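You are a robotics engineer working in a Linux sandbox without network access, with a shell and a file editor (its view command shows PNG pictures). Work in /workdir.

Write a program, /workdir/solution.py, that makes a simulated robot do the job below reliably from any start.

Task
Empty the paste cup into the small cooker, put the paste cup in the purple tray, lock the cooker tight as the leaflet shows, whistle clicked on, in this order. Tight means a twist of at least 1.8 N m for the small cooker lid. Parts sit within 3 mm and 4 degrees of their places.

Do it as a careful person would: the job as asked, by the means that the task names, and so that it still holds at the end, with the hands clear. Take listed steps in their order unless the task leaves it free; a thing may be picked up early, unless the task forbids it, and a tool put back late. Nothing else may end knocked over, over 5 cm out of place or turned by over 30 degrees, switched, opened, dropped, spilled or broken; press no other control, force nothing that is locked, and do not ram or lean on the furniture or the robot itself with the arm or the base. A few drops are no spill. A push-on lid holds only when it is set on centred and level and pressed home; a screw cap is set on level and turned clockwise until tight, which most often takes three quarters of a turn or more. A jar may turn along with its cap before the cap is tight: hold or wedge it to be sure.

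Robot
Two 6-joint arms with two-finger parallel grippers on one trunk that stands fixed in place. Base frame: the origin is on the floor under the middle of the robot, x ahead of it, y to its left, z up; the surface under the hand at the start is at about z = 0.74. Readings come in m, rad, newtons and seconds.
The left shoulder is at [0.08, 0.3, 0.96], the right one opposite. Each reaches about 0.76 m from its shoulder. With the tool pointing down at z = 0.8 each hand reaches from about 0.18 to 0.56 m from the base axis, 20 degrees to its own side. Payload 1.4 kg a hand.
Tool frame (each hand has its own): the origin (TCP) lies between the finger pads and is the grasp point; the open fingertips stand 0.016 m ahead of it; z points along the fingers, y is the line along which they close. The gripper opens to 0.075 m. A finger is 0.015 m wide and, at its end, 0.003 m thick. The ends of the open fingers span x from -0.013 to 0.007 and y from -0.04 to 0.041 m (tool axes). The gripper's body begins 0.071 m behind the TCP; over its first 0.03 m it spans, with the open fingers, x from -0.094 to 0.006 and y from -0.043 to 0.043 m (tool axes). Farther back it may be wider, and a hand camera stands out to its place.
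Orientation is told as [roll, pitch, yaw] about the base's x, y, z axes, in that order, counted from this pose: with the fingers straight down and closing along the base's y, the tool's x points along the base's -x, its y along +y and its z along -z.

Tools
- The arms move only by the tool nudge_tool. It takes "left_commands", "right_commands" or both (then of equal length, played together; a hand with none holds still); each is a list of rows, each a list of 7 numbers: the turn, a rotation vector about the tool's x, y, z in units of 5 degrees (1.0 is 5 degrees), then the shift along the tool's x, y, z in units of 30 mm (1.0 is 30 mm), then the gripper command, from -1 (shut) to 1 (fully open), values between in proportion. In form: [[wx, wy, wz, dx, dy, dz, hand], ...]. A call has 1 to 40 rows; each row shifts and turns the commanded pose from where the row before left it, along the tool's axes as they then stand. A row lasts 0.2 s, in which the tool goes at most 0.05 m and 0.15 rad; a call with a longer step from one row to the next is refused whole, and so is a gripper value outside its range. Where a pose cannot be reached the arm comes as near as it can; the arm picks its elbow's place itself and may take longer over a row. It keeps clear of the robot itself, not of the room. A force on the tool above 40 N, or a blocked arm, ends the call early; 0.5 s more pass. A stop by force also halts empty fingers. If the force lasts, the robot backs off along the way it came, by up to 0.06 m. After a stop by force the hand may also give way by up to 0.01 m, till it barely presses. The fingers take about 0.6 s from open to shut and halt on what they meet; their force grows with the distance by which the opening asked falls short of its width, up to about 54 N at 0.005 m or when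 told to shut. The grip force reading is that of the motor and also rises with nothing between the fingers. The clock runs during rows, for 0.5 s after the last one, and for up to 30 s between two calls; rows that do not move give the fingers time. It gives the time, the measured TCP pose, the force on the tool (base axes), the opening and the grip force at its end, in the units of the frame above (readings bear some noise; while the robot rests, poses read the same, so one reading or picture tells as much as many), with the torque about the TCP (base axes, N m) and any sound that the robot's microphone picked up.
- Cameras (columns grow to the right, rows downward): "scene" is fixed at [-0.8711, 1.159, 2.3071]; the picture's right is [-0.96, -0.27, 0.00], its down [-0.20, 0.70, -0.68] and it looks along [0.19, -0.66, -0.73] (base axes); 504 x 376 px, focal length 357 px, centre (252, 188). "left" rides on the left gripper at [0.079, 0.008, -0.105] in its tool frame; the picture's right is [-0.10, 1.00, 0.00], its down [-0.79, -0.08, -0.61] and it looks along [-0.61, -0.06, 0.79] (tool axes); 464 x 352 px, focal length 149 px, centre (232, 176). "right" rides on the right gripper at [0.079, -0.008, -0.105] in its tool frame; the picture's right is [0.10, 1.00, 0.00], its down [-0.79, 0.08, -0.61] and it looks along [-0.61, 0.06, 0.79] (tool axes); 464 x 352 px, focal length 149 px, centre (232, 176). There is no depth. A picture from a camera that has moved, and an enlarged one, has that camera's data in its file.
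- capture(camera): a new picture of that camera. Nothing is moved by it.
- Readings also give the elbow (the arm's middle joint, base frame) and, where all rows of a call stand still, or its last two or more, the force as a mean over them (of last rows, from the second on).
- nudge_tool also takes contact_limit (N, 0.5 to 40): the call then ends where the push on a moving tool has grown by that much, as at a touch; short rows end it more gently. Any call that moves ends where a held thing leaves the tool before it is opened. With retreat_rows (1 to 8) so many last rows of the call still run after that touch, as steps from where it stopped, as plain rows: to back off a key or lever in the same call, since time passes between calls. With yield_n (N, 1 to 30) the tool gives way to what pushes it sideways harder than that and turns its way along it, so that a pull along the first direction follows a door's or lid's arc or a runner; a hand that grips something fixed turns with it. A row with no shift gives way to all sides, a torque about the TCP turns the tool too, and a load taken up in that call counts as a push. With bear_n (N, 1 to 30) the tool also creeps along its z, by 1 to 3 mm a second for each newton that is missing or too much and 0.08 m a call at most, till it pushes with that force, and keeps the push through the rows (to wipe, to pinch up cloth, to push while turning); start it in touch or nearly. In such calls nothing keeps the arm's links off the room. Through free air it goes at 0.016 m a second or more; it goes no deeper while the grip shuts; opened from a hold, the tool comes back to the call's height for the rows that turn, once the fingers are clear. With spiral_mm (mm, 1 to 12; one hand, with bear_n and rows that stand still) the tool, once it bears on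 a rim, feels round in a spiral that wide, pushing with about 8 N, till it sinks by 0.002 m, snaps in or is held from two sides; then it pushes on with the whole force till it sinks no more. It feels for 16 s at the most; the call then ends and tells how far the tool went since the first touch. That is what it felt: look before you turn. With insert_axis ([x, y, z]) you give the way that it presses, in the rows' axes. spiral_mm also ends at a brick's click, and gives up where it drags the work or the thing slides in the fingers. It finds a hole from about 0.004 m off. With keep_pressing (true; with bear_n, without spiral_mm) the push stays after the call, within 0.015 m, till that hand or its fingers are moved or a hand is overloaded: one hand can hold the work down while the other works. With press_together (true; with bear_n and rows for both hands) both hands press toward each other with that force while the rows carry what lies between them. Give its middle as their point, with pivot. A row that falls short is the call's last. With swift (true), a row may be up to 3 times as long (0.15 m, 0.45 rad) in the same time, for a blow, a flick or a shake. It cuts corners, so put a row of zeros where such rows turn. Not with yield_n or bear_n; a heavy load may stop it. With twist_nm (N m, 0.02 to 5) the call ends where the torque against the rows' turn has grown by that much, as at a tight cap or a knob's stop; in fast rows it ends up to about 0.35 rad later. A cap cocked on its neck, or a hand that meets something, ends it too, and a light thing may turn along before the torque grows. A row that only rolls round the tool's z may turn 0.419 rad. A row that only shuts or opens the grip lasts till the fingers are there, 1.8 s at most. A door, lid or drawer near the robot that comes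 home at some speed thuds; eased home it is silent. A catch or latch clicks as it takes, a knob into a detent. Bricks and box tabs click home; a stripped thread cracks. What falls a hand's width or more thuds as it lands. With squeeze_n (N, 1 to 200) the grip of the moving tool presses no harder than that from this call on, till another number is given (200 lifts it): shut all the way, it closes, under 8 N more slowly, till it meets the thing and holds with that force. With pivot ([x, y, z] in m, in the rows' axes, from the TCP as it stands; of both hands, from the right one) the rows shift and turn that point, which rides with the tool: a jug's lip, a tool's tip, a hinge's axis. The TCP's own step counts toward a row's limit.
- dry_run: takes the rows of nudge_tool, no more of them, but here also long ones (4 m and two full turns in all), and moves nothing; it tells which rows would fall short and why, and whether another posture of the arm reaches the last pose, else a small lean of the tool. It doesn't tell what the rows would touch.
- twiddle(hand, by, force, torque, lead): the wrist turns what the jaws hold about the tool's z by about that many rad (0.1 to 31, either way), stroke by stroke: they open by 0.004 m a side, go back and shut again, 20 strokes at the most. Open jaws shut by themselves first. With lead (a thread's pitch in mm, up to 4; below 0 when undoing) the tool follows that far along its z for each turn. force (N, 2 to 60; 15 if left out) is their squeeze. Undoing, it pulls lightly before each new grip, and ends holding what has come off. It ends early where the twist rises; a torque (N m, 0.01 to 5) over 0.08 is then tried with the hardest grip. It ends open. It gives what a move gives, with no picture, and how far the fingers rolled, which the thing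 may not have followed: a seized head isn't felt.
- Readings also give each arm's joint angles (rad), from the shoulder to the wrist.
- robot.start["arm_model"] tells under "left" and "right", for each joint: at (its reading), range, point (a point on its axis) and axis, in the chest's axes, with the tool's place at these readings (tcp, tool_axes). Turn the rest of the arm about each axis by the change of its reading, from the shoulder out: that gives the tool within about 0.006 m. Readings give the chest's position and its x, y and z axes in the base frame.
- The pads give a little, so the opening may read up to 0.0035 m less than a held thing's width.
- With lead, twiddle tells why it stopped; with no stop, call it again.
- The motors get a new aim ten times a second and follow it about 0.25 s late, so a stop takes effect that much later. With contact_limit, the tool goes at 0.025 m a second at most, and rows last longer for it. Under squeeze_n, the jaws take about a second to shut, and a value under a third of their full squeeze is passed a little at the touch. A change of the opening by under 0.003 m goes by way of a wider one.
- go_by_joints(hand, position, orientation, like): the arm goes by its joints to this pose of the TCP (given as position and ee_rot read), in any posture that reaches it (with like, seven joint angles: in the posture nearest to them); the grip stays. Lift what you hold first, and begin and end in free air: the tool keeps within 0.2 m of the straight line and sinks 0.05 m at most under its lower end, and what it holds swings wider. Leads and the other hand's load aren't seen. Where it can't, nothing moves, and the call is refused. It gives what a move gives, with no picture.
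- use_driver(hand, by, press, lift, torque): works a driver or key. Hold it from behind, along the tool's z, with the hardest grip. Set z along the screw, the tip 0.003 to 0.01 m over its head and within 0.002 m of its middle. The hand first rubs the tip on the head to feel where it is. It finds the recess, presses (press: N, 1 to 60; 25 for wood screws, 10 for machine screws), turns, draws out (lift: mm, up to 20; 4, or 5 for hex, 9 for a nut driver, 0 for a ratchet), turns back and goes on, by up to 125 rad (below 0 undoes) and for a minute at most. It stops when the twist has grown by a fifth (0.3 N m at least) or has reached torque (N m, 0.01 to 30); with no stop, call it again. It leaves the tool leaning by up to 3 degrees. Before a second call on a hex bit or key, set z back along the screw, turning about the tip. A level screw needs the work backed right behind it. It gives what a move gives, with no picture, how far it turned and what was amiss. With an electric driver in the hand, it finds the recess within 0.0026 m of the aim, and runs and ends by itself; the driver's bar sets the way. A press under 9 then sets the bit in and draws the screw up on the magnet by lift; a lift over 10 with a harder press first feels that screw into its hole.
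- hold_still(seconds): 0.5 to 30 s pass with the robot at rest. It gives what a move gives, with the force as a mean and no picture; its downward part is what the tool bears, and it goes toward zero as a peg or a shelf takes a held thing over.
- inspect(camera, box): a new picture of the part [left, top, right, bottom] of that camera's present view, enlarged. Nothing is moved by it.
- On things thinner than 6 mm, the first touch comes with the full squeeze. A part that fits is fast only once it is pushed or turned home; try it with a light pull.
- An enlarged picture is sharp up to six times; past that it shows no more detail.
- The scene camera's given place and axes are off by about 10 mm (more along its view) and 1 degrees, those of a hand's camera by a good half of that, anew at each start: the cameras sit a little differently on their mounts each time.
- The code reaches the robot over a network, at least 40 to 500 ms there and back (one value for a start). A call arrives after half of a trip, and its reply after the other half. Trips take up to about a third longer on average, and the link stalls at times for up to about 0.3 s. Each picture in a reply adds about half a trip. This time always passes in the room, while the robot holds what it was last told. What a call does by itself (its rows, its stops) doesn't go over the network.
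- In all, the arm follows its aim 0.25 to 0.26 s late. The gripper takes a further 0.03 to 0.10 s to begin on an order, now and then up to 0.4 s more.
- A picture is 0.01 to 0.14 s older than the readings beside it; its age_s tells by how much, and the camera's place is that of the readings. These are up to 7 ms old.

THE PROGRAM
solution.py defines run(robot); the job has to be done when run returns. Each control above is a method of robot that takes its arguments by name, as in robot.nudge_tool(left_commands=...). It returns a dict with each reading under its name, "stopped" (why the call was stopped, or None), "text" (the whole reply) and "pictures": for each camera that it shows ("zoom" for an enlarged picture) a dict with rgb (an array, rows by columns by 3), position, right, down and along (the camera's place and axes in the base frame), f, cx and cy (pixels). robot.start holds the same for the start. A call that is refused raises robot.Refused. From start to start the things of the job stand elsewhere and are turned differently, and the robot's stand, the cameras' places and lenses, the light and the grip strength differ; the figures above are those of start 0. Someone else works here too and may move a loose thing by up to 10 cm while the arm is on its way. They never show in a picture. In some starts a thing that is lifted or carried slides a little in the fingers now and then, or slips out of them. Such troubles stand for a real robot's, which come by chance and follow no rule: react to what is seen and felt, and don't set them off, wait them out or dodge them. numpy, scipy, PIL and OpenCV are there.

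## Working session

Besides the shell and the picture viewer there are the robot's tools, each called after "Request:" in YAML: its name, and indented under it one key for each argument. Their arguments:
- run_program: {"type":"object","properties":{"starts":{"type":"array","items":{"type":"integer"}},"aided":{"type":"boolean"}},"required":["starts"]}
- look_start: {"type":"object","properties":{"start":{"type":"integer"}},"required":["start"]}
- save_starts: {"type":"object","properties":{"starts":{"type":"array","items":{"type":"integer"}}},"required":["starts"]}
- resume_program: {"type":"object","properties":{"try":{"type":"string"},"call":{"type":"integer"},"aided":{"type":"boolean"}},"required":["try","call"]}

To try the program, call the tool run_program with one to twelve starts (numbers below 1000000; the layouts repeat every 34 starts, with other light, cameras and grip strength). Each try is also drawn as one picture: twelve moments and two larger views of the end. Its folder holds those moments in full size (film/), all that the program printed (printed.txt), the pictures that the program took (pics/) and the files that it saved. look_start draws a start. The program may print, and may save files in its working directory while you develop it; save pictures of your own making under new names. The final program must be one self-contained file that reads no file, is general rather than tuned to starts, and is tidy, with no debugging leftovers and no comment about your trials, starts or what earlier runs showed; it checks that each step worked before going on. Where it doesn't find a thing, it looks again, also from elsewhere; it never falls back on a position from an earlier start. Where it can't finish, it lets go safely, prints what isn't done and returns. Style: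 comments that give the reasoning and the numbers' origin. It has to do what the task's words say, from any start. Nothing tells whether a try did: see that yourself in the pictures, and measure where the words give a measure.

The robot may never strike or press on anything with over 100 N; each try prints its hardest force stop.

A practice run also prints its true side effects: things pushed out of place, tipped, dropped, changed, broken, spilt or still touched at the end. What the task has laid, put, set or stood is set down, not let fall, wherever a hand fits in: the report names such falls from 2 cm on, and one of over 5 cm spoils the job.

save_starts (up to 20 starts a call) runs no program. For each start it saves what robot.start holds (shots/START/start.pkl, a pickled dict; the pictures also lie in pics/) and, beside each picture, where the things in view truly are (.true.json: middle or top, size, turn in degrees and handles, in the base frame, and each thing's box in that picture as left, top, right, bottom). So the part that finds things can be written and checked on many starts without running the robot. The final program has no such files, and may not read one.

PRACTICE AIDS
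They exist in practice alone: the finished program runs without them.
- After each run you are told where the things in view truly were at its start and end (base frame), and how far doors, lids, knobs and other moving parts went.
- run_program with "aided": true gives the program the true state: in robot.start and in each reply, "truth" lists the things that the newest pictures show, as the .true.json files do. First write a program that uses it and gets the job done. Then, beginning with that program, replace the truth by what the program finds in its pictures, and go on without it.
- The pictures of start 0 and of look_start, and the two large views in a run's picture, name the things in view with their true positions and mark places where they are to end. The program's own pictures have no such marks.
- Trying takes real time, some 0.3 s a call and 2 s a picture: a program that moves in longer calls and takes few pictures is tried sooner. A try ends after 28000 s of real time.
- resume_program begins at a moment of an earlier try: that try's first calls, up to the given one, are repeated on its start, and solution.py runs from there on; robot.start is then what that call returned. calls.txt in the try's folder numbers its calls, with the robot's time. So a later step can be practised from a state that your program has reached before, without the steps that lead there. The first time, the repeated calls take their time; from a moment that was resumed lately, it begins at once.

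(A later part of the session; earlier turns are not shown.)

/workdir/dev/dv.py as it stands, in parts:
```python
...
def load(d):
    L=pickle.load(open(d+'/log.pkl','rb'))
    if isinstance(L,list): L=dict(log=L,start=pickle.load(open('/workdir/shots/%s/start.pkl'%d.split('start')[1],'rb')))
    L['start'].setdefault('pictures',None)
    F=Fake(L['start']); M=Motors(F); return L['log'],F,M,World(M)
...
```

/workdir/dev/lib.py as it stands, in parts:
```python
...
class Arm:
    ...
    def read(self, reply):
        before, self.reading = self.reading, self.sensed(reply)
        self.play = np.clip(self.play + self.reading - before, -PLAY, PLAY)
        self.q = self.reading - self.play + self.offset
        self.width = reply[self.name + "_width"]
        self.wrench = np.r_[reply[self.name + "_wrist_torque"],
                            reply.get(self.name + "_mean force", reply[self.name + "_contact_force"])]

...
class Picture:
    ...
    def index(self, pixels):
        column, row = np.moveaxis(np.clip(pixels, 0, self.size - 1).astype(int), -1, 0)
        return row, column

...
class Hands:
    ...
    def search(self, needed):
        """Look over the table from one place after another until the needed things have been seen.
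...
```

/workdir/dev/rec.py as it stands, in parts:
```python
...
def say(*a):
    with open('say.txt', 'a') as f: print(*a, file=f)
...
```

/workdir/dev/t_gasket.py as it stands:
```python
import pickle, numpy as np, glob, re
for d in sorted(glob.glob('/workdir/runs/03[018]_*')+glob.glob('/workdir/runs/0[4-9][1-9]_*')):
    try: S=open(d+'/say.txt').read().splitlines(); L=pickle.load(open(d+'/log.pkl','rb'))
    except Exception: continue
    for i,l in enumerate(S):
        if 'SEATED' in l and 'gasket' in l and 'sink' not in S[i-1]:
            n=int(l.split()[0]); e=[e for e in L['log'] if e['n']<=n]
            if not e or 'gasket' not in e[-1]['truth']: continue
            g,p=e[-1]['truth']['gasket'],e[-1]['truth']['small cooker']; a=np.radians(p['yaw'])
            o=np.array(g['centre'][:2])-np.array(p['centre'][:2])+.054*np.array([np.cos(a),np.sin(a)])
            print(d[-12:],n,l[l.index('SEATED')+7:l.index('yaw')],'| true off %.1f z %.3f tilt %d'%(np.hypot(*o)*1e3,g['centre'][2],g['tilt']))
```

Request:
run_program:
  starts: [15,17,19,20,21,23,24,25,26,27,28,29]
  aided: true

```text
start 15: the program ran to its end; ended at 469 s after 175 calls; force stops 0; side effects: none; picture: runs/041_start15/film.png
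truly, at the start (base frame, m): paste cup middle [0.446, -0.179, 0.776], turned -81.0 degrees; small cooker middle [0.509, -0.007, 0.794], turned 150.0 degrees; kanji tray top [0.485, 0.351, 0.744], turned 157.0 degrees; gasket middle [0.463, 0.3, 0.757], turned 157.0 degrees; small cooker lid middle [0.448, -0.407, 0.765], turned -91.0 degrees; purple tray middle [0.485, 0.351, 0.747], turned 157.0 degrees
truly, at the end (base frame, m): paste cup middle [0.467, 0.471, 0.78], turned -12.0 degrees; small cooker middle [0.511, -0.01, 0.794], turned 136.0 degrees; kanji tray top [0.485, 0.351, 0.744], turned 157.0 degrees; small cooker lid middle [0.504, -0.006, 0.862], turned 138.0 degrees; red-topped whistle middle [0.551, -0.048, 0.889], turned -45.0 degrees; purple tray middle [0.485, 0.351, 0.747], turned 157.0 degrees
Trouble: stopped in row 10 (left hand): the held thing left the tool; the commanded pose is now the measured one.
All steps are done.

start 17: the program ran to its end; ended at 373 s after 166 calls; force stops 0; side effects: none; picture: runs/041_start17/film.png
truly, at the start (base frame, m): paste cup middle [0.355, -0.273, 0.776], turned -90.0 degrees; small cooker middle [0.409, -0.107, 0.794], turned 150.0 degrees; kanji tray top [0.41, 0.261, 0.744], turned 107.0 degrees; gasket middle [0.357, 0.246, 0.757], turned 107.0 degrees; small cooker lid middle [0.39, -0.432, 0.765], turned 171.0 degrees; red-topped whistle middle [0.509, 0.228, 0.759], turned -73.0 degrees; purple tray middle [0.41, 0.261, 0.747], turned 107.0 degrees; leaflet middle [0.687, -0.135, 0.873], turned -90.0 degrees
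truly, at the end (base frame, m): paste cup middle [0.497, 0.353, 0.78], turned -64.0 degrees; small cooker middle [0.407, -0.107, 0.794], turned 145.0 degrees; kanji tray top [0.41, 0.261, 0.744], turned 107.0 degrees; small cooker lid middle [0.4, -0.104, 0.862], turned 146.0 degrees; purple tray middle [0.41, 0.261, 0.747], turned 107.0 degrees
Trouble: the whistle is not where it was.
All steps are done.

start 19: the program ran to its end; ended at 491 s after 236 calls; force stops 0; side effects: none; picture: runs/041_start19/film.png
truly, at the start (base frame, m): paste cup middle [0.429, -0.274, 0.776], turned -167.0 degrees; small cooker middle [0.495, -0.071, 0.794], turned -170.0 degrees; kanji tray top [0.507, 0.236, 0.744], turned 169.0 degrees; gasket middle [0.497, 0.182, 0.757], turned 169.0 degrees; small cooker lid middle [0.534, -0.45, 0.765], turned 3.0 degrees; red-topped whistle middle [0.583, 0.308, 0.759], turned -11.0 degrees; purple tray middle [0.507, 0.236, 0.747], turned 169.0 degrees
truly, at the end (base frame, m): paste cup middle [0.466, 0.354, 0.78], turned -105.0 degrees; small cooker middle [0.495, -0.073, 0.794], turned -170.0 degrees; kanji tray top [0.507, 0.236, 0.744], turned 169.0 degrees; small cooker lid middle [0.487, -0.075, 0.862], turned -170.0 degrees
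Trouble: the gasket has strayed on the way down.
Trouble: the gasket does not lie in its seat.
Trouble: the lid is not where it was.
All steps are done.

start 20: the program ran to its end; ended at 355 s after 159 calls; force stops 0; side effects: none; picture: runs/041_start20/film.png
truly, at the start (base frame, m): paste cup middle [0.427, -0.174, 0.776], turned -80.0 degrees; small cooker middle [0.509, -0.007, 0.794], turned 150.0 degrees; kanji tray top [0.499, 0.273, 0.744], turned -89.0 degrees; gasket middle [0.554, 0.274, 0.757], turned -89.0 degrees; small cooker lid middle [0.482, -0.33, 0.765], turned -178.0 degrees; red-topped whistle middle [0.413, 0.332, 0.759], turned 91.0 degrees; purple tray middle [0.499, 0.273, 0.747], turned -89.0 degrees
truly, at the end (base frame, m): paste cup middle [0.392, 0.206, 0.78], turned -49.0 degrees; small cooker middle [0.507, -0.007, 0.794], turned 145.0 degrees; kanji tray top [0.499, 0.273, 0.744], turned -89.0 degrees; small cooker lid middle [0.5, -0.004, 0.862], turned 147.0 degrees; red-topped whistle middle [0.552, -0.038, 0.889], turned 107.0 degrees; purple tray middle [0.499, 0.273, 0.747], turned -89.0 degrees
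All steps are done.

start 21: the program ran to its end; ended at 322 s after 152 calls; force stops 0; side effects: none; picture: runs/041_start21/film.png
truly, at the start (base frame, m): paste cup middle [0.399, -0.124, 0.776], turned -80.0 degrees; small cooker middle [0.459, 0.046, 0.794], turned 149.0 degrees; kanji tray top [0.449, 0.375, 0.744], turned -2.0 degrees; gasket middle [0.451, 0.43, 0.757], turned -2.0 degrees; small cooker lid middle [0.508, -0.411, 0.765], turned 174.0 degrees; red-topped whistle middle [0.386, 0.292, 0.759], turned 178.0 degrees; purple tray middle [0.449, 0.375, 0.747], turned -2.0 degrees
truly, at the end (base frame, m): paste cup middle [0.506, 0.26, 0.78], turned -7.0 degrees; small cooker middle [0.459, 0.045, 0.794], turned 135.0 degrees; kanji tray top [0.449, 0.375, 0.744], turned -2.0 degrees; small cooker lid middle [0.452, 0.049, 0.862], turned 137.0 degrees; red-topped whistle middle [0.498, 0.007, 0.889], turned 145.0 degrees; purple tray middle [0.449, 0.375, 0.747], turned -2.0 degrees
All steps are done.

start 23: the program ran to its end; ended at 341 s after 159 calls; force stops 0; side effects: none; picture: runs/041_start23/film.png
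truly, at the start (base frame, m): paste cup middle [0.437, -0.165, 0.776], turned -90.0 degrees; small cooker middle [0.504, -0.008, 0.794], turned 152.0 degrees; kanji tray top [0.501, 0.403, 0.744], turned -85.0 degrees; gasket middle [0.556, 0.407, 0.757], turned -85.0 degrees; small cooker lid middle [0.498, -0.313, 0.765], turned -176.0 degrees; red-topped whistle middle [0.411, 0.455, 0.759], turned 95.0 degrees; purple tray middle [0.501, 0.403, 0.747], turned -85.0 degrees
truly, at the end (base frame, m): paste cup middle [0.399, 0.329, 0.78], turned -37.0 degrees; small cooker middle [0.505, -0.009, 0.794], turned 143.0 degrees; kanji tray top [0.501, 0.403, 0.744], turned -85.0 degrees; small cooker lid middle [0.499, -0.005, 0.862], turned 143.0 degrees; red-topped whistle middle [0.549, -0.043, 0.889], turned 85.0 degrees; purple tray middle [0.501, 0.403, 0.747], turned -85.0 degrees
Trouble: the lid is not where it was.
All steps are done.

start 24: the program ran to its end; ended at 378 s after 170 calls; force stops 0; side effects: none; picture: runs/041_start24/film.png
truly, at the start (base frame, m): paste cup middle [0.387, -0.165, 0.776], turned -90.0 degrees; small cooker middle [0.459, -0.007, 0.794], turned 150.0 degrees; kanji tray top [0.487, 0.383, 0.744], turned 89.0 degrees; gasket middle [0.432, 0.384, 0.757], turned 89.0 degrees; small cooker lid middle [0.471, -0.301, 0.765], turned -180.0 degrees; red-topped whistle middle [0.57, 0.321, 0.759], turned -91.0 degrees; purple tray middle [0.487, 0.383, 0.747], turned 89.0 degrees; leaflet middle [0.737, -0.035, 0.873], turned -90.0 degrees
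truly, at the end (base frame, m): paste cup middle [0.593, 0.447, 0.78], turned -23.0 degrees; small cooker middle [0.459, -0.009, 0.794], turned 138.0 degrees; kanji tray top [0.487, 0.383, 0.744], turned 89.0 degrees; small cooker lid middle [0.452, -0.005, 0.862], turned 139.0 degrees; purple tray middle [0.487, 0.383, 0.747], turned 89.0 degrees
All steps are done.

start 25: the program ran to its end; ended at 548 s after 203 calls; force stops 0; side effects: none; picture: runs/041_start25/film.png
truly, at the start (base frame, m): paste cup middle [0.444, -0.269, 0.776], turned -95.0 degrees; small cooker middle [0.509, -0.107, 0.794], turned 150.0 degrees; kanji tray top [0.58, 0.268, 0.744], turned -112.0 degrees; gasket middle [0.631, 0.248, 0.757], turned -112.0 degrees; small cooker lid middle [0.464, -0.508, 0.765], turned -99.0 degrees; red-topped whistle middle [0.524, 0.356, 0.759], turned 68.0 degrees; purple tray middle [0.58, 0.268, 0.747], turned -112.0 degrees; leaflet middle [0.787, -0.135, 0.873], turned -90.0 degrees
truly, at the end (base frame, m): paste cup middle [0.458, 0.245, 0.78], turned -35.0 degrees; small cooker middle [0.508, -0.107, 0.794], turned 146.0 degrees; kanji tray top [0.58, 0.268, 0.744], turned -112.0 degrees; small cooker lid middle [0.502, -0.102, 0.862], turned 145.0 degrees; red-topped whistle middle [0.554, -0.138, 0.889], turned 79.0 degrees
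All steps are done.

start 26: the program ran to its end; ended at 403 s after 188 calls; force stops 0; side effects: none; picture: runs/041_start26/film.png
truly, at the start (base frame, m): paste cup middle [0.383, -0.225, 0.776], turned -94.0 degrees; small cooker middle [0.459, -0.057, 0.794], turned 150.0 degrees; kanji tray top [0.447, 0.309, 0.744], turned 106.0 degrees; gasket middle [0.395, 0.294, 0.757], turned 106.0 degrees; small cooker lid middle [0.466, -0.468, 0.765], turned 157.0 degrees; red-topped whistle middle [0.546, 0.275, 0.759], turned -74.0 degrees; purple tray middle [0.447, 0.309, 0.747], turned 106.0 degrees; leaflet middle [0.737, -0.085, 0.873], turned -90.0 degrees
truly, at the end (base frame, m): paste cup middle [0.535, 0.398, 0.78], turned 2.0 degrees; small cooker middle [0.455, -0.06, 0.794], turned 141.0 degrees; kanji tray top [0.447, 0.309, 0.744], turned 106.0 degrees; small cooker lid middle [0.448, -0.056, 0.862], turned 142.0 degrees; purple tray middle [0.447, 0.309, 0.747], turned 106.0 degrees
All steps are done.

start 27: the program ran to its end; ended at 549 s after 227 calls; force stops 0; side effects: none; picture: runs/041_start27/film.png
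truly, at the start (base frame, m): paste cup middle [0.449, -0.222, 0.776], turned -86.0 degrees; small cooker middle [0.509, -0.057, 0.794], turned 150.0 degrees; kanji tray top [0.485, 0.357, 0.744], turned 95.0 degrees; gasket middle [0.43, 0.352, 0.757], turned 95.0 degrees; small cooker lid middle [0.483, -0.456, 0.765], turned -56.0 degrees; red-topped whistle middle [0.575, 0.305, 0.759], turned -85.0 degrees; purple tray middle [0.485, 0.357, 0.747], turned 95.0 degrees; leaflet middle [0.787, -0.085, 0.873], turned -90.0 degrees
truly, at the end (base frame, m): paste cup middle [0.591, 0.426, 0.78], turned -13.0 degrees; small cooker middle [0.51, -0.057, 0.794], turned 139.0 degrees; kanji tray top [0.485, 0.357, 0.744], turned 95.0 degrees; small cooker lid middle [0.503, -0.053, 0.862], turned 141.0 degrees; purple tray middle [0.485, 0.357, 0.747], turned 95.0 degrees
Trouble: stopped in row 13 (right hand): the held thing left the tool; the commanded pose is now the measured one.
All steps are done.

start 28: the program ran to its end; ended at 344 s after 169 calls; force stops 0; side effects: none; picture: runs/041_start28/film.png
truly, at the start (base frame, m): paste cup middle [0.415, -0.274, 0.776], turned -91.0 degrees; small cooker middle [0.459, -0.107, 0.794], turned 150.0 degrees; kanji tray top [0.447, 0.161, 0.744], turned -91.0 degrees; gasket middle [0.502, 0.16, 0.757], turned -91.0 degrees; small cooker lid middle [0.456, -0.428, 0.765], turned 173.0 degrees; red-topped whistle middle [0.363, 0.222, 0.759], turned 89.0 degrees; purple tray middle [0.447, 0.161, 0.747], turned -91.0 degrees; leaflet middle [0.737, -0.135, 0.873], turned -90.0 degrees
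truly, at the end (base frame, m): paste cup middle [0.338, 0.1, 0.78], turned -32.0 degrees; small cooker middle [0.459, -0.109, 0.794], turned 139.0 degrees; kanji tray top [0.447, 0.161, 0.744], turned -91.0 degrees; small cooker lid middle [0.452, -0.105, 0.862], turned 141.0 degrees; red-topped whistle middle [0.5, -0.145, 0.889], turned 72.0 degrees
All steps are done.

start 29: the program ran to its end; ended at 407 s after 163 calls; force stops 0; side effects: none; picture: runs/041_start29/film.png
truly, at the start (base frame, m): paste cup middle [0.407, -0.227, 0.776], turned -84.0 degrees; small cooker middle [0.459, -0.057, 0.794], turned 150.0 degrees; kanji tray top [0.452, 0.278, 0.744], turned 175.0 degrees; gasket middle [0.447, 0.224, 0.757], turned 175.0 degrees; small cooker lid middle [0.447, -0.427, 0.765], turned 8.0 degrees; red-topped whistle middle [0.519, 0.358, 0.759], turned -5.0 degrees; purple tray middle [0.452, 0.278, 0.747], turned 175.0 degrees; leaflet middle [0.737, -0.085, 0.873], turned -90.0 degrees
truly, at the end (base frame, m): paste cup middle [0.411, 0.393, 0.78], turned -27.0 degrees; small cooker middle [0.459, -0.059, 0.794], turned 143.0 degrees; kanji tray top [0.452, 0.278, 0.744], turned 175.0 degrees; small cooker lid middle [0.452, -0.055, 0.862], turned 144.0 degrees; purple tray middle [0.452, 0.278, 0.747], turned 175.0 degrees
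All steps are done.
```

```bash
cd /workdir; cat > dev/summary.py <<'P'
import pickle, numpy as np, glob, re, sys
for d in sorted(glob.glob('/workdir/runs/'+sys.argv[1]+'_*'),key=lambda d:int(d.split('start')[1])):
    S=open(d+'/say.txt').read().splitlines(); L=pickle.load(open(d+'/log.pkl','rb')); T=L['log'][-1]['truth']; o=''
    if 'red-topped whistle' in T:
        w,l=T['red-topped whistle'],T['small cooker lid']; a=np.radians(l['yaw'])
        o='whistle z%.3f off%.1f t%d'%(w['centre'][2],np.hypot(*(np.array(w['centre'][:2])-l['centre'][:2]+.0625*np.array([np.cos(a),np.sin(a)])))*1e3,w['tilt'])
    lid=' '.join(('T' if 'True' in l else 'F')+l.split('tilt ')[1].split()[0] for l in S if re.search('SEATED \w+ lid',l))
    sq=' '.join(l.split('SQUEEZED ')[1] for l in S if 'SQUEEZED' in l)
    print(d.split('_')[-1],o,'| lid',lid,'|',sq,'| whistle lowers',sum('lower whistle goal:lid' in l for l in S),'| picks',''.join(l.split()[4][0] for l in S if ' pick ' in l),'|',sum('INSECURE' in l for l in S),'insec |',S[-1].split(' {')[0],S[-1].split('}')[-1])
P
python3 dev/summary.py 041 2>/dev/null; python3 dev/t_moved.py '041*'; python3 dev/t_gasket.py | grep 041 | grep -v "z 0.848"
```

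```text
start15 whistle z0.889 off0.6 t0 | lid T0.3 | (-2.3,-2.8) twist 3.10 | whistle lowers 1 | picks cgglw | 0 insec | real 1686 s, 175 calls, 57 pictures  cpu 79
start17 whistle z0.889 off0.2 t0 | lid T0.6 | (-1.6,-1.0) twist 3.08 | whistle lowers 1 | picks cglww | 0 insec | real 1683 s, 166 calls, 53 pictures  cpu 64
start19 whistle z0.889 off1.2 t0 | lid F0.9 T0.2 | (0.3,0.8) twist 2.62 | whistle lowers 1 | picks cgglllw | 0 insec | real 1667 s, 236 calls, 75 pictures  cpu 88
start20 whistle z0.889 off0.4 t0 | lid T0.2 | (-1.0,-1.2) twist 2.65 | whistle lowers 1 | picks cglw | 0 insec | real 1376 s, 159 calls, 50 pictures  cpu 57
start21 whistle z0.889 off0.7 t0 | lid T0.5 | (-3.1,-2.8) twist 3.00 | whistle lowers 1 | picks cglw | 0 insec | real 808 s, 152 calls, 47 pictures  cpu 58
start23 whistle z0.889 off0.4 t0 | lid T0.6 | (-1.5,-2.6) twist 2.81 | whistle lowers 1 | picks cgllw | 0 insec | real 1452 s, 159 calls, 50 pictures  cpu 63
start24 whistle z0.889 off0.2 t0 | lid T0.8 | (-0.7,-1.4) twist 3.42 | whistle lowers 1 | picks cglw | 0 insec | real 1483 s, 170 calls, 55 pictures  cpu 68
start25 whistle z0.889 off0.8 t0 | lid F2.0 T0.2 | (-0.6,-2.8) twist 2.92 | whistle lowers 1 | picks ccglww | 1 insec | real 2897 s, 203 calls, 65 pictures  cpu 95
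start26 whistle z0.889 off0.9 t0 | lid F2.3 F1.0 F1.5 F1.0 T0.9 | (-0.7,-1.2) twist 3.13 | whistle lowers 1 | picks cglw | 0 insec | real 1654 s, 188 calls, 61 pictures  cpu 63
start27 whistle z0.889 off0.9 t0 | lid T0.6 | (-2.0,-2.9) twist 2.86 | whistle lowers 1 | picks cgllllw | 0 insec | real 1757 s, 227 calls, 65 pictures  cpu 88
start28 whistle z0.889 off0.9 t0 | lid T0.7 | (-1.1,-0.8) twist 3.43 | whistle lowers 1 | picks cglw | 0 insec | real 1411 s, 169 calls, 53 pictures  cpu 58
start29 whistle z0.889 off0.6 t0 | lid T0.4 | (-0.7,-1.0) twist 3.08 | whistle lowers 1 | picks cgllw | 0 insec | real 1589 s, 163 calls, 51 pictures  cpu 60
/041_start17 red-topped whistle 118 120 [-84.  25.   0.] 18.0 [['pick', 'left', 'whistle']]
/041_start19 small cooker lid 123 125 [-19. -89.   0.] -9.0 [['pick', 'right', 'lid']]
/041_start23 small cooker lid 9 13 [ 83. -34.   0.] 3.0 [['pick', 'left', 'cup']]
/041_start19 87 False gasket (4.6,2.3) up 2.3 tilt 1.0  | true off 4.6 z 0.850 tilt 1
```

```bash
cd /workdir; for s in 17 23; do echo == $s; grep -B9 -A1 "TROUBLE" runs/041_start$s/say.txt | grep -v "tray\| cup" | cut -c1-170; done; echo == 19;  grep -B12 -A1 "TROUBLE" runs/041_start19/say.txt | grep -v "tray\| cup\|whistle\|settled" | cut -c1-170
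```

```text
== 17
116 264.5   + r pot s0.4 at(0.4518,-0.1354,0.7398)y145.0 l0.1 err(0.5,2.6,-0.2)y-0.0 1.00/0.85 !0
116 264.5 click_whistle
116 264.5  pick left whistle 
117 272.6   travel l (0.506,0.228,0.875) t39 miss(0.0,0.1,-0.5,0.8,-0.3,0.2)
118 272.6   + l whistle s0.9 at(0.5072,0.2286,0.7440) l0.1 err(-1.8,0.6,-0.0) 0.83/0.87 !1
119 275.8   straight l to(0.507,0.229,0.805) miss(1.8,-0.9,0.4) rot(-0.0,0.1,-0.4)
120 275.8   MISS l whistle s0.9 at(0.5072,0.2286,0.7440) l0.1 err(82.2,-24.4,-0.0) 0.09/0.08 !1
120 275.8   TROUBLE the whistle is not where it was
120 275.8 recover  
== 23
 64 142.9  + r pot s0.6 at(0.5540,-0.0319,0.7397)y152.0 l0.1 err(2.3,1.5,-0.3)y0.0 0.83/0.69 1.00/1.11 !1
 64 142.9  SEATED True gasket (1.1,1.7) up 1.1 tilt 0.2 yaw 149.5
 64 142.9 set_lid
 64 142.9  pick right lid 
 65 146.6   travel r (0.460,-0.316,0.880) t20 miss(0.0,0.3,-0.2,-0.1,0.0,-0.3)
 66 146.6   + r pot s0.3 at(0.5539,-0.0315,0.7397)y151.9 l0.1 err(2.2,1.8,-0.3)y-0.1 0.64/0.52 !1
 66 146.6   MISS r lid s0.7 at(0.5627,-0.3074,0.7400)y-175.4 l0.2 err(-80.3,32.0,-0.0)y-2.4 0.63/0.32 0.60/0.70 !0
 66 146.6   + r gasket s0.8 at(0.5522,-0.0324,0.8466) l0.3 err(0.2,1.6,1.6) 0.98/0.81 !10
 66 146.6   TROUBLE the lid is not where it was
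 66 146.6 recover  
== 19
 60 142.6   + l gasket s0.8 at(0.5525,-0.0582,0.8962) l0.8 err(1.5,0.8,1.2) 0.91/1.00 !4
 61 146.6   straight l to(0.582,0.009,0.875) miss(1.0,0.2,-2.9) rot(0.0,0.3,-0.1)
 62 147.6    adjust(0.00,0.00,0.00,0.29,-0.21,0.00) gasket rel(0.2,-0.8,114.8) l0.7
 63 148.6    adjust(0.00,0.00,0.00,-0.14,0.25,0.00) gasket rel(-0.3,-0.6,114.1) l0.6
 64 149.6    adjust(0.00,-0.56,0.00,-0.25,0.27,0.00) gasket rel(1.1,0.5,113.8) l0.4
 65 149.6   + r pot s0.6 at(0.5509,-0.0611,0.7402)y-169.4 l0.2 err(2.7,0.5,0.2)y0.6 0.82/0.85 1.00/0.96 !1
 65 149.6   + r gasket s0.9 at(0.5524,-0.0600,0.8528) l0.7 err(1.4,1.0,1.8) 0.99/0.83 !1
 66 149.6   + l pot s0.3 at(0.5509,-0.0608,0.7402)y-169.3 l0.2 err(2.7,0.8,0.2)y0.7 0.76/0.35 !3
 66 149.6   + l gasket s0.8 at(0.5525,-0.0600,0.8525) l0.4 err(1.5,1.0,0.5) 0.87/0.90 !1
 67 152.8   sink 8.3 gasket rel(2.9,0.1,108.7) l0.2 F(-3.7,2.4,0.6) lead(-0.0,1.4,0.8,-0.1,-0.0,0.0) 
 67 152.8  SEATED False gasket (-2.6,0.5) up 1.2 tilt 0.4 yaw 140.0
 67 152.8 recover  
--
 82 190.1   + r pot s0.7 at(0.5506,-0.0613,0.7402)y-169.6 l0.2 err(2.5,0.4,0.2)y0.4 0.82/0.89 0.98/0.94 !4
 82 190.1   + r gasket s0.9 at(0.5529,-0.0621,0.8608) l1.7 err(1.9,0.9,3.8) 1.00/0.82 !1
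 83 190.1   + l pot s0.4 at(0.5507,-0.0611,0.7402)y-169.5 l0.2 err(2.5,0.6,0.2)y0.5 0.90/0.62 !2
 83 190.1   + l gasket s0.8 at(0.5527,-0.0621,0.8606) l1.5 err(1.7,0.9,3.6) 0.91/1.02 !0
 84 193.6   sink 16.4 gasket rel(-1.9,1.2,108.3) l1.1 F(-1.3,0.1,2.4) lead(0.0,2.2,-0.7,0.1,-0.0,-0.0) 
 84 193.6  SEATED True gasket (1.9,-1.3) up 0.8 tilt 0.9 yaw 139.5
 84 193.6  release gasket pot
 85 195.0   jaws l 13 -> 13.0
 86 197.0   straight l to(0.578,0.009,0.921) miss(-2.5,3.4,-14.1) rot(-0.0,1.6,-0.1)
 87 197.0  + r gasket s1.0 at(0.5464,-0.0636,0.8474) l1.3 err(1.4,1.4,2.4) 0.90/0.82 !5
 87 197.0  + r pot s0.6 at(0.5506,-0.0609,0.7402)y-169.5 l0.2 err(2.4,0.7,0.2)y0.5 0.83/0.74 1.00/0.95 !2
 87 197.0  SEATED False gasket (4.6,2.3) up 2.3 tilt 1.0 yaw 139.5
 87 197.0  TROUBLE the gasket does not lie in its seat
 87 197.0 recover  
--
118 247.8  release gasket pot
119 249.2   jaws r 13 -> 13.2
120 251.2   straight r to(0.508,0.003,0.926) miss(-0.8,-0.4,-4.0) rot(0.0,0.1,-0.1)
121 251.2  + l gasket s0.8 at(0.5508,-0.0594,0.8464) l0.1 err(1.8,1.6,1.4) 0.90/0.79 !1
121 251.2  + l pot s0.6 at(0.5511,-0.0609,0.7402)y-169.9 l0.2 err(2.9,0.7,0.2)y0.1 0.82/0.64 0.96/0.94 !1
121 251.2  SEATED True gasket (0.1,-1.2) up 1.2 tilt 0.2 yaw 140.5
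121 251.2 set_lid
121 251.2  pick right lid 
122 258.6   travel r (0.578,-0.452,0.884) t20 miss(-0.6,-1.1,1.4,-0.7,0.1,-0.0)
123 258.6   + r lid s0.5 at(0.4748,-0.4534,0.7399)y3.2 l0.1 err(3.2,-0.1,-0.1)y0.2 0.96/0.66 1.00/0.92 !2
124 261.6   straight r to(0.580,-0.448,0.820) miss(2.2,-1.1,0.9) rot(0.2,-0.4,-0.4)
125 261.6   MISS r lid s0.5 at(0.4748,-0.4534,0.7399)y3.2 l0.1 err(21.9,79.1,-0.1)y9.2 0.11/0.16 0.12/0.03 !1
125 261.6   TROUBLE the lid is not where it was
125 261.6 recover  
--
131 282.7   travel r (0.562,-0.544,0.860) t20 miss(0.0,-0.4,1.0,-1.3,0.0,0.1)
132 282.7   + r lid s0.5 at(0.4561,-0.5334,0.7400)y-5.7 l0.0 err(3.2,-1.0,-0.0)y0.3 0.96/0.74 1.00/1.10 !2
133 285.2   straight r to(0.561,-0.544,0.820) miss(-4.0,4.0,-15.7) rot(-0.7,1.5,0.0)
134 285.2   + r lid s0.5 at(0.4557,-0.5333,0.7400)y-5.7 l0.0 err(2.8,-0.9,-0.0)y0.3 0.97/0.83 1.00/1.17 !1
135 287.5   straight r to(0.560,-0.544,0.771) miss(2.3,-0.7,5.8) rot(0.4,-0.4,-0.2)
136 288.5    adjust(0.00,0.63,0.00,0.00,-0.15,0.00)
137 289.9   jaws r 0 -> 38.2
138 292.5   straight r to(0.560,-0.544,0.831) miss(1.0,-0.1,-1.7) rot(-0.1,0.2,-0.0)
138 292.5  set_down lid 
138 292.5   carry lid 
139 301.9    travel r (0.391,-0.590,0.819) t19 miss(-0.1,-0.4,1.0,0.3,0.3,-0.2)
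139 301.9     TROUBLE no free way was found
```

```bash
cd /workdir; python3 - <<'P'
import pickle,re,glob
for d in sorted(glob.glob('/workdir/runs/041_*')):
    L=pickle.load(open(d+'/log.pkl','rb')); T={e['n']:e['truth'] for e in L['log']}
    for l in open(d+'/say.txt'):
        if re.search(r'SEATED \w+ lid',l):
            n=int(l.split()[0]); t=T[n]['small cooker lid']; print(d[-7:],n,l[l.index('SEATED')+7:-1],'| true',t['tilt'],t['centre'][2],t['foot_top_z'][0])
P
grep -B7 -A14 "INSECURE" runs/041_start25/say.txt | grep -v "tray\|whistle\|gasket\| lid" | cut -c1-150
```

```text
start15 115 True lid (-0.1,0.7) up 0.5 tilt 0.3 yaw 37.0 | true 1 0.863 0.837
start17 89 True lid (0.2,-0.3) up -0.6 tilt 0.6 yaw 36.9 | true 0 0.863 0.838
start19 169 False lid (2.1,0.1) up 2.0 tilt 0.9 yaw 37.1 | true 1 0.863 0.835
start19 171 True lid (0.3,-0.4) up 0.6 tilt 0.2 yaw 36.7 | true 0 0.863 0.838
start20 89 True lid (-1.1,2.4) up -1.6 tilt 0.2 yaw 36.8 | true 0 0.863 0.838
start21 85 True lid (-0.4,1.6) up 0.2 tilt 0.5 yaw 37.0 | true 1 0.863 0.835
start23 91 True lid (-0.3,1.3) up 1.0 tilt 0.6 yaw 36.0 | true 1 0.863 0.836
start24 103 True lid (0.2,1.9) up -0.6 tilt 0.8 yaw 36.8 | true 1 0.863 0.835
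start25 109 False lid (-0.3,1.3) up 2.4 tilt 2.0 yaw 35.9 | true 2 0.863 0.834
start25 111 True lid (-2.2,1.2) up 0.1 tilt 0.2 yaw 35.4 | true 0 0.863 0.838
start26 95 False lid (0.5,-1.2) up 2.0 tilt 2.3 yaw 37.2 | true 2 0.864 0.832
start26 97 False lid (0.7,-1.0) up -0.7 tilt 1.0 yaw 37.1 | true 0 0.863 0.838
start26 111 False lid (0.2,-1.0) up 1.5 tilt 1.5 yaw 36.7 | true 2 0.863 0.833
start26 113 False lid (1.1,-1.6) up -0.7 tilt 1.0 yaw 36.8 | true 0 0.863 0.838
start26 121 True lid (0.8,-0.5) up 0.1 tilt 0.9 yaw 36.3 | true 1 0.863 0.836
start27 157 True lid (1.4,2.0) up 1.0 tilt 0.6 yaw 36.3 | true 1 0.863 0.836
start28 89 True lid (-0.3,1.0) up 0.3 tilt 0.7 yaw 36.9 | true 1 0.863 0.835
start29 101 True lid (-1.1,1.3) up 0.1 tilt 0.4 yaw 36.6 | true 1 0.863 0.836
  9  22.8   + r cup s1.0 at(0.4465,-0.2688,0.7399) l0.2 err(2.5,0.2,-0.1) 0.98/0.41 !1
 10  27.1   straight r to(0.447,-0.269,0.787) miss(-2.5,0.5,-1.3) rot(-0.0,0.3,-0.1)
 11  28.5    adjust(0.00,0.00,0.00,-0.74,-0.29,0.00)
 11  28.5   settled (0.1,-0.0,0.0)
 12  30.4   jaws r 0 -> 53.0
 13  33.9   straight r to(0.447,-0.269,0.847) miss(0.5,-0.4,-2.3) rot(0.1,0.2,-0.1)
 14  33.9    + r cup s0.5 at(0.4480,-0.2688,0.8038) l16.7 err(5.0,0.2,7.8) 0.64/0.23 !4
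 14  33.9   INSECURE cup (10.9,-0.2,-7.7) w53.0
 14  33.9   set_down cup 
 14  33.9    carry cup 
 15  39.5     travel r (0.465,-0.282,0.829) t38 miss(0.1,-0.0,0.3,-0.3,-0.3,0.4)
 16  44.7     travel l (0.363,-0.084,0.912) t54 miss(-0.0,-0.2,0.3,0.3,0.5,-0.2)
 17  44.7     + l pot s0.3 at(0.5571,-0.1351,0.7403)y150.4 l0.2 err(1.3,-1.1,0.3)y0.4 0.79/0.75 1.00/1.18 !6
 17  44.7    lower cup goal:  left
 18  44.7     MISS l cup s0.1 at(0.4514,-0.2815,0.7888) l0.1 tilt17 mid(-5.8,0.4,7.8) 
 19  44.7     + r cup s0.5 at(0.4525,-0.2816,0.7877) l0.2 tilt17 mid(-4.9,0.4,6.7) 0.97/0.32 !8
 20  50.8     straight r to(0.470,-0.281,0.793) miss(0.5,-0.0,0.1) rot(-0.0,0.3,0.1)
 21  53.3     sink 16.2 z0.7495 F(-4.4,0.0,6.8) lead(0.0,2.7,0.1,1.5,-0.0,-0.0) 
 22  55.3    lean -0.3 z0.7491 F(-2.5,-0.2,7.3) 
 22  55.3    release cup
 23  57.2     jaws r 75 -> 74.9
```

```bash
cd /workdir; awk '/set_lid/{f=1} /tighten/{f=0} f' runs/041_start27/say.txt | grep -v "tray\|whistle\|gasket\| cup\| pot s\|settled\|adjust" | cut -c1-140 | head -75
```

```text
 66 157.8 set_lid
 66 157.8  pick right lid 
 67 167.2   travel r (0.508,-0.490,0.882) t19 miss(0.1,-0.1,-0.2,0.1,0.0,-0.1)
 68 167.2   + r lid s0.5 at(0.4493,-0.4034,0.7399)y-55.8 l0.1 err(1.2,0.8,-0.1)y0.2 0.97/1.02 0.92/0.87 !2
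 69 170.7   straight r to(0.508,-0.490,0.820) miss(0.9,-2.0,1.9) rot(-0.0,-0.2,0.3)
 70 170.7   + r lid s0.5 at(0.4492,-0.4034,0.7399)y-56.0 l0.1 err(1.2,0.8,-0.1)y0.0 1.00/1.11 0.95/0.94 !1
 71 173.7   straight r to(0.508,-0.490,0.771) miss(1.1,-0.0,1.6) rot(-0.3,-0.2,-0.1)
 72 175.7   jaws r 0 -> 38.0
 73 178.5   straight r to(0.509,-0.491,0.832) miss(-4.5,1.7,-9.9) rot(0.9,1.4,-0.3)
 73 178.5  set_down lid 
 73 178.5   carry lid 
 74 189.0    travel r (0.436,-0.332,0.821) t20 miss(0.0,-0.2,0.5,-0.5,-0.1,0.4)
 75 191.8    travel l (0.304,-0.175,0.960) t54 miss(-0.2,-0.2,-0.1,0.5,-0.2,0.2)
 76 191.8   lower lid goal:  left
 77 191.8    + l lid s0.6 at(0.4348,-0.4317,0.7811)y89.1 l5.3 tilt5 mid(2.1,3.1,0.7) 0.76/0.70 0.95/0.86 !11
 78 195.8    straight r to(0.443,-0.333,0.784) miss(3.8,-1.6,4.5) rot(0.9,0.4,-0.3)
 79 198.3    sink 21.3 z0.7436 F(-0.4,0.1,1.3) lead(0.0,2.4,-0.0,0.1,-0.0,0.1) 
 80 200.0   lean -0.3 z0.7426 F(-0.7,-0.2,4.8) 
 80 200.0   release lid
 81 201.6    jaws r 70 -> 70.3
 82 203.8    straight r to(0.438,-0.333,0.831) miss(-1.0,0.2,0.3) rot(0.2,0.0,-0.1)
 82 203.8  look_at lid
 83 208.2   travel r (0.415,-0.360,0.984) t14 miss(0.1,-0.1,0.1,0.0,-0.1,0.1)
 84 208.2   + r lid s0.9 at(0.4365,-0.4428,0.7399)y86.6 l0.0 err(3.7,-0.4,-0.1)y-0.4 0.91/1.06 0.62/0.45 !1
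 84 208.2  pick right lid 
 85 213.3   travel r (0.445,-0.337,0.882) t19 miss(0.0,-0.1,-0.1,-0.5,0.4,-0.2)
 86 213.3   + r lid s0.7 at(0.4357,-0.4426,0.7400)y86.4 l0.1 err(3.0,-0.2,-0.0)y-0.6 0.94/0.82 0.90/0.75 !2
 87 216.8   straight r to(0.442,-0.338,0.820) miss(0.4,0.4,-0.4) rot(-0.4,-0.1,0.3)
 88 216.8   + r lid s0.6 at(0.4355,-0.4428,0.7401)y86.8 l0.2 err(2.7,-0.4,0.1)y-0.2 0.88/0.75 1.00/0.74 !6
 89 219.7   straight r to(0.441,-0.338,0.771) miss(0.5,-0.1,-0.1) rot(-0.2,0.0,-0.0)
 90 221.2   jaws r 0 -> 38.6
 91 224.0   straight r to(0.442,-0.338,0.831) miss(-1.4,0.1,-1.9) rot(0.6,0.0,-0.1)
 91 224.0  carry lid 
 92 229.5   travel l (0.300,0.481,1.084) t20 miss(0.1,-0.3,-0.5,0.1,0.0,0.1)
    TEXT right joints allow a turn about the tool's z of: [0.873, -3.316]
    TEXT stopped in row 13 (right hand): the held thing left the tool; the commanded pose is now the measured one
 93 233.8     TROUBLE stopped in row 13 (right hand): the held thing left the tool; the commanded pose is now the measured one
 93 233.8 LOST lid (0.592,-0.289,0.950)
 93 233.8 recover  
 93 233.8  travel l (0.299,0.481,1.084) t20 miss(0.1,-0.3,-0.6,0.3,0.0,0.1)
 94 235.3  jaws l 75 -> 74.5
 95 238.8  travel r (0.290,-0.477,1.080) t20 miss(-0.4,-2.5,2.6,-0.5,-0.6,1.7)
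 96 240.4  jaws r 75 -> 74.8
 96 240.4  search 
 97 244.0   travel r (0.450,-0.326,0.922) t5 miss(-0.6,0.7,-0.0,-1.0,0.7,0.1)
 98 244.0    detect lid True 0.71,0.86,0 0.00,-0.03,41 0.47,0.77,14 l0
 98 244.0   + r lid s0.7 at(0.5366,-0.3694,0.7400)y100.2 l0.0 err(4.6,2.0,0.0)y-0.8 0.98/1.08 0.74/0.52 !0
 99 261.9   travel r (0.520,-0.245,0.925) t4 miss(-0.5,1.4,-2.3,0.9,0.2,0.2)
100 261.9   + r lid s0.6 at(0.5353,-0.3692,0.7400)y101.0 l0.1 err(3.4,2.2,-0.0)y-0.0 0.98/0.91 0.75/0.64 !7
101 267.1   travel r (0.490,-0.218,0.958) t13 miss(-0.3,1.1,-0.0,0.2,-0.3,0.2)
102 267.1   + r lid s0.9 at(0.5349,-0.3692,0.7400)y100.8 l0.1 err(3.0,2.2,-0.0)y-0.2 0.91/1.10 0.50/0.47 !2
102 267.1  look_at lid
103 271.0   travel r (0.510,-0.299,0.985) t15 miss(-0.5,-1.3,1.9,-0.9,0.1,-0.2)
104 271.0   + r lid s0.9 at(0.5348,-0.3690,0.7400)y100.7 l0.1 err(2.8,2.4,0.0)y-0.3 0.94/1.08 0.50/0.47 !2
104 271.0 set_lid
104 271.0  pick right lid 
105 280.0   travel r (0.516,-0.266,0.881) t20 miss(-0.0,0.2,-0.3,0.0,0.3,0.2)
106 280.0   + r lid s0.5 at(0.5343,-0.3693,0.7401)y101.3 l0.2 err(2.3,2.1,0.1)y0.3 0.97/0.92 0.92/0.92 !4
107 284.0   straight r to(0.514,-0.267,0.820) miss(4.3,1.1,0.6) rot(0.9,-0.0,-0.3)
108 284.0   + r lid s0.5 at(0.5348,-0.3692,0.7400)y101.4 l0.1 err(2.9,2.1,0.0)y0.4 1.00/1.04 0.92/1.09 !6
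109 287.0   straight r to(0.514,-0.266,0.771) miss(1.1,-0.3,-2.8) rot(0.2,-0.1,-0.2)
113 292.1   jaws r 0 -> 38.1
114 294.9   straight r to(0.514,-0.266,0.830) miss(1.6,0.2,-1.6) rot(0.0,0.0,-0.1)
114 294.9  set_down lid 
114 294.9   carry lid 
116 309.1    travel r (0.518,-0.422,0.826) t19 miss(-0.4,-1.5,1.6,0.1,0.4,-0.1)
117 314.8    travel l (0.408,-0.196,0.957) t54 miss(0.6,0.3,-0.3,0.0,-0.8,-1.1)
118 314.8   lower lid goal:  left
119 314.8    + l lid s0.7 at(0.5524,-0.3221,0.7963)y-108.4 l0.7 err(2.1,2.5,2.3)y-0.4 0.86/0.89 1.00/0.48 !1
120 318.8    straight r to(0.529,-0.421,0.782) miss(-2.7,-0.5,-0.3) rot(0.8,-0.0,-0.1)
121 320.8    sink 15.7 z0.7413 F(-1.2,0.3,-1.5) lead(-0.0,1.9,0.1,0.1,-0.0,-0.1) 
122 322.5   lean -0.3 z0.7400 F(-2.6,0.3,3.5) 
122 322.5   release lid
123 324.1    jaws r 70 -> 70.3
124 326.3    straight r to(0.521,-0.421,0.829) miss(-0.0,-0.1,-3.1) rot(0.1,-0.0,0.0)
```

```bash
cd /workdir; ls; ls runs | tail -5; wc -l src/*.py; cat tools/build.sh; awk 'length>120{c++} END{print c}' src/*.py
```

```text
dev
old
pics
runs
shots
solution.py
src
start0
tmp
tools
041_start25
041_start26
041_start27
041_start28
041_start29
    24 src/00_head.py
    89 src/10_geometry.py
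   254 src/20_arm.py
   320 src/30_things.py
   447 src/40_vision.py
   357 src/50_plan.py
   354 src/60_hands.py
   295 src/70_job.py
  2140 total
#!/bin/bash
# build.sh [harness]: joins src/ into lib.py; solution.py is that, plus a dev harness if one is named
cd /workdir; python3 - "$@" <<'P'
import glob,sys
t="\n\n\n".join(open(f).read().strip("\n") for f in sorted(glob.glob("src/*.py")))+"\n"
open("dev/lib.py","w").write(t)
if sys.argv[1:]==["final"]: t="".join(l for l in t.splitlines(True) if "#DEV" not in l)
if len(sys.argv)>1:
    open("solution.py","w").write(t+("" if sys.argv[1]=="final" else "".join("\n\n"+open(f).read() for f in sys.argv[1:])))
P
24
```

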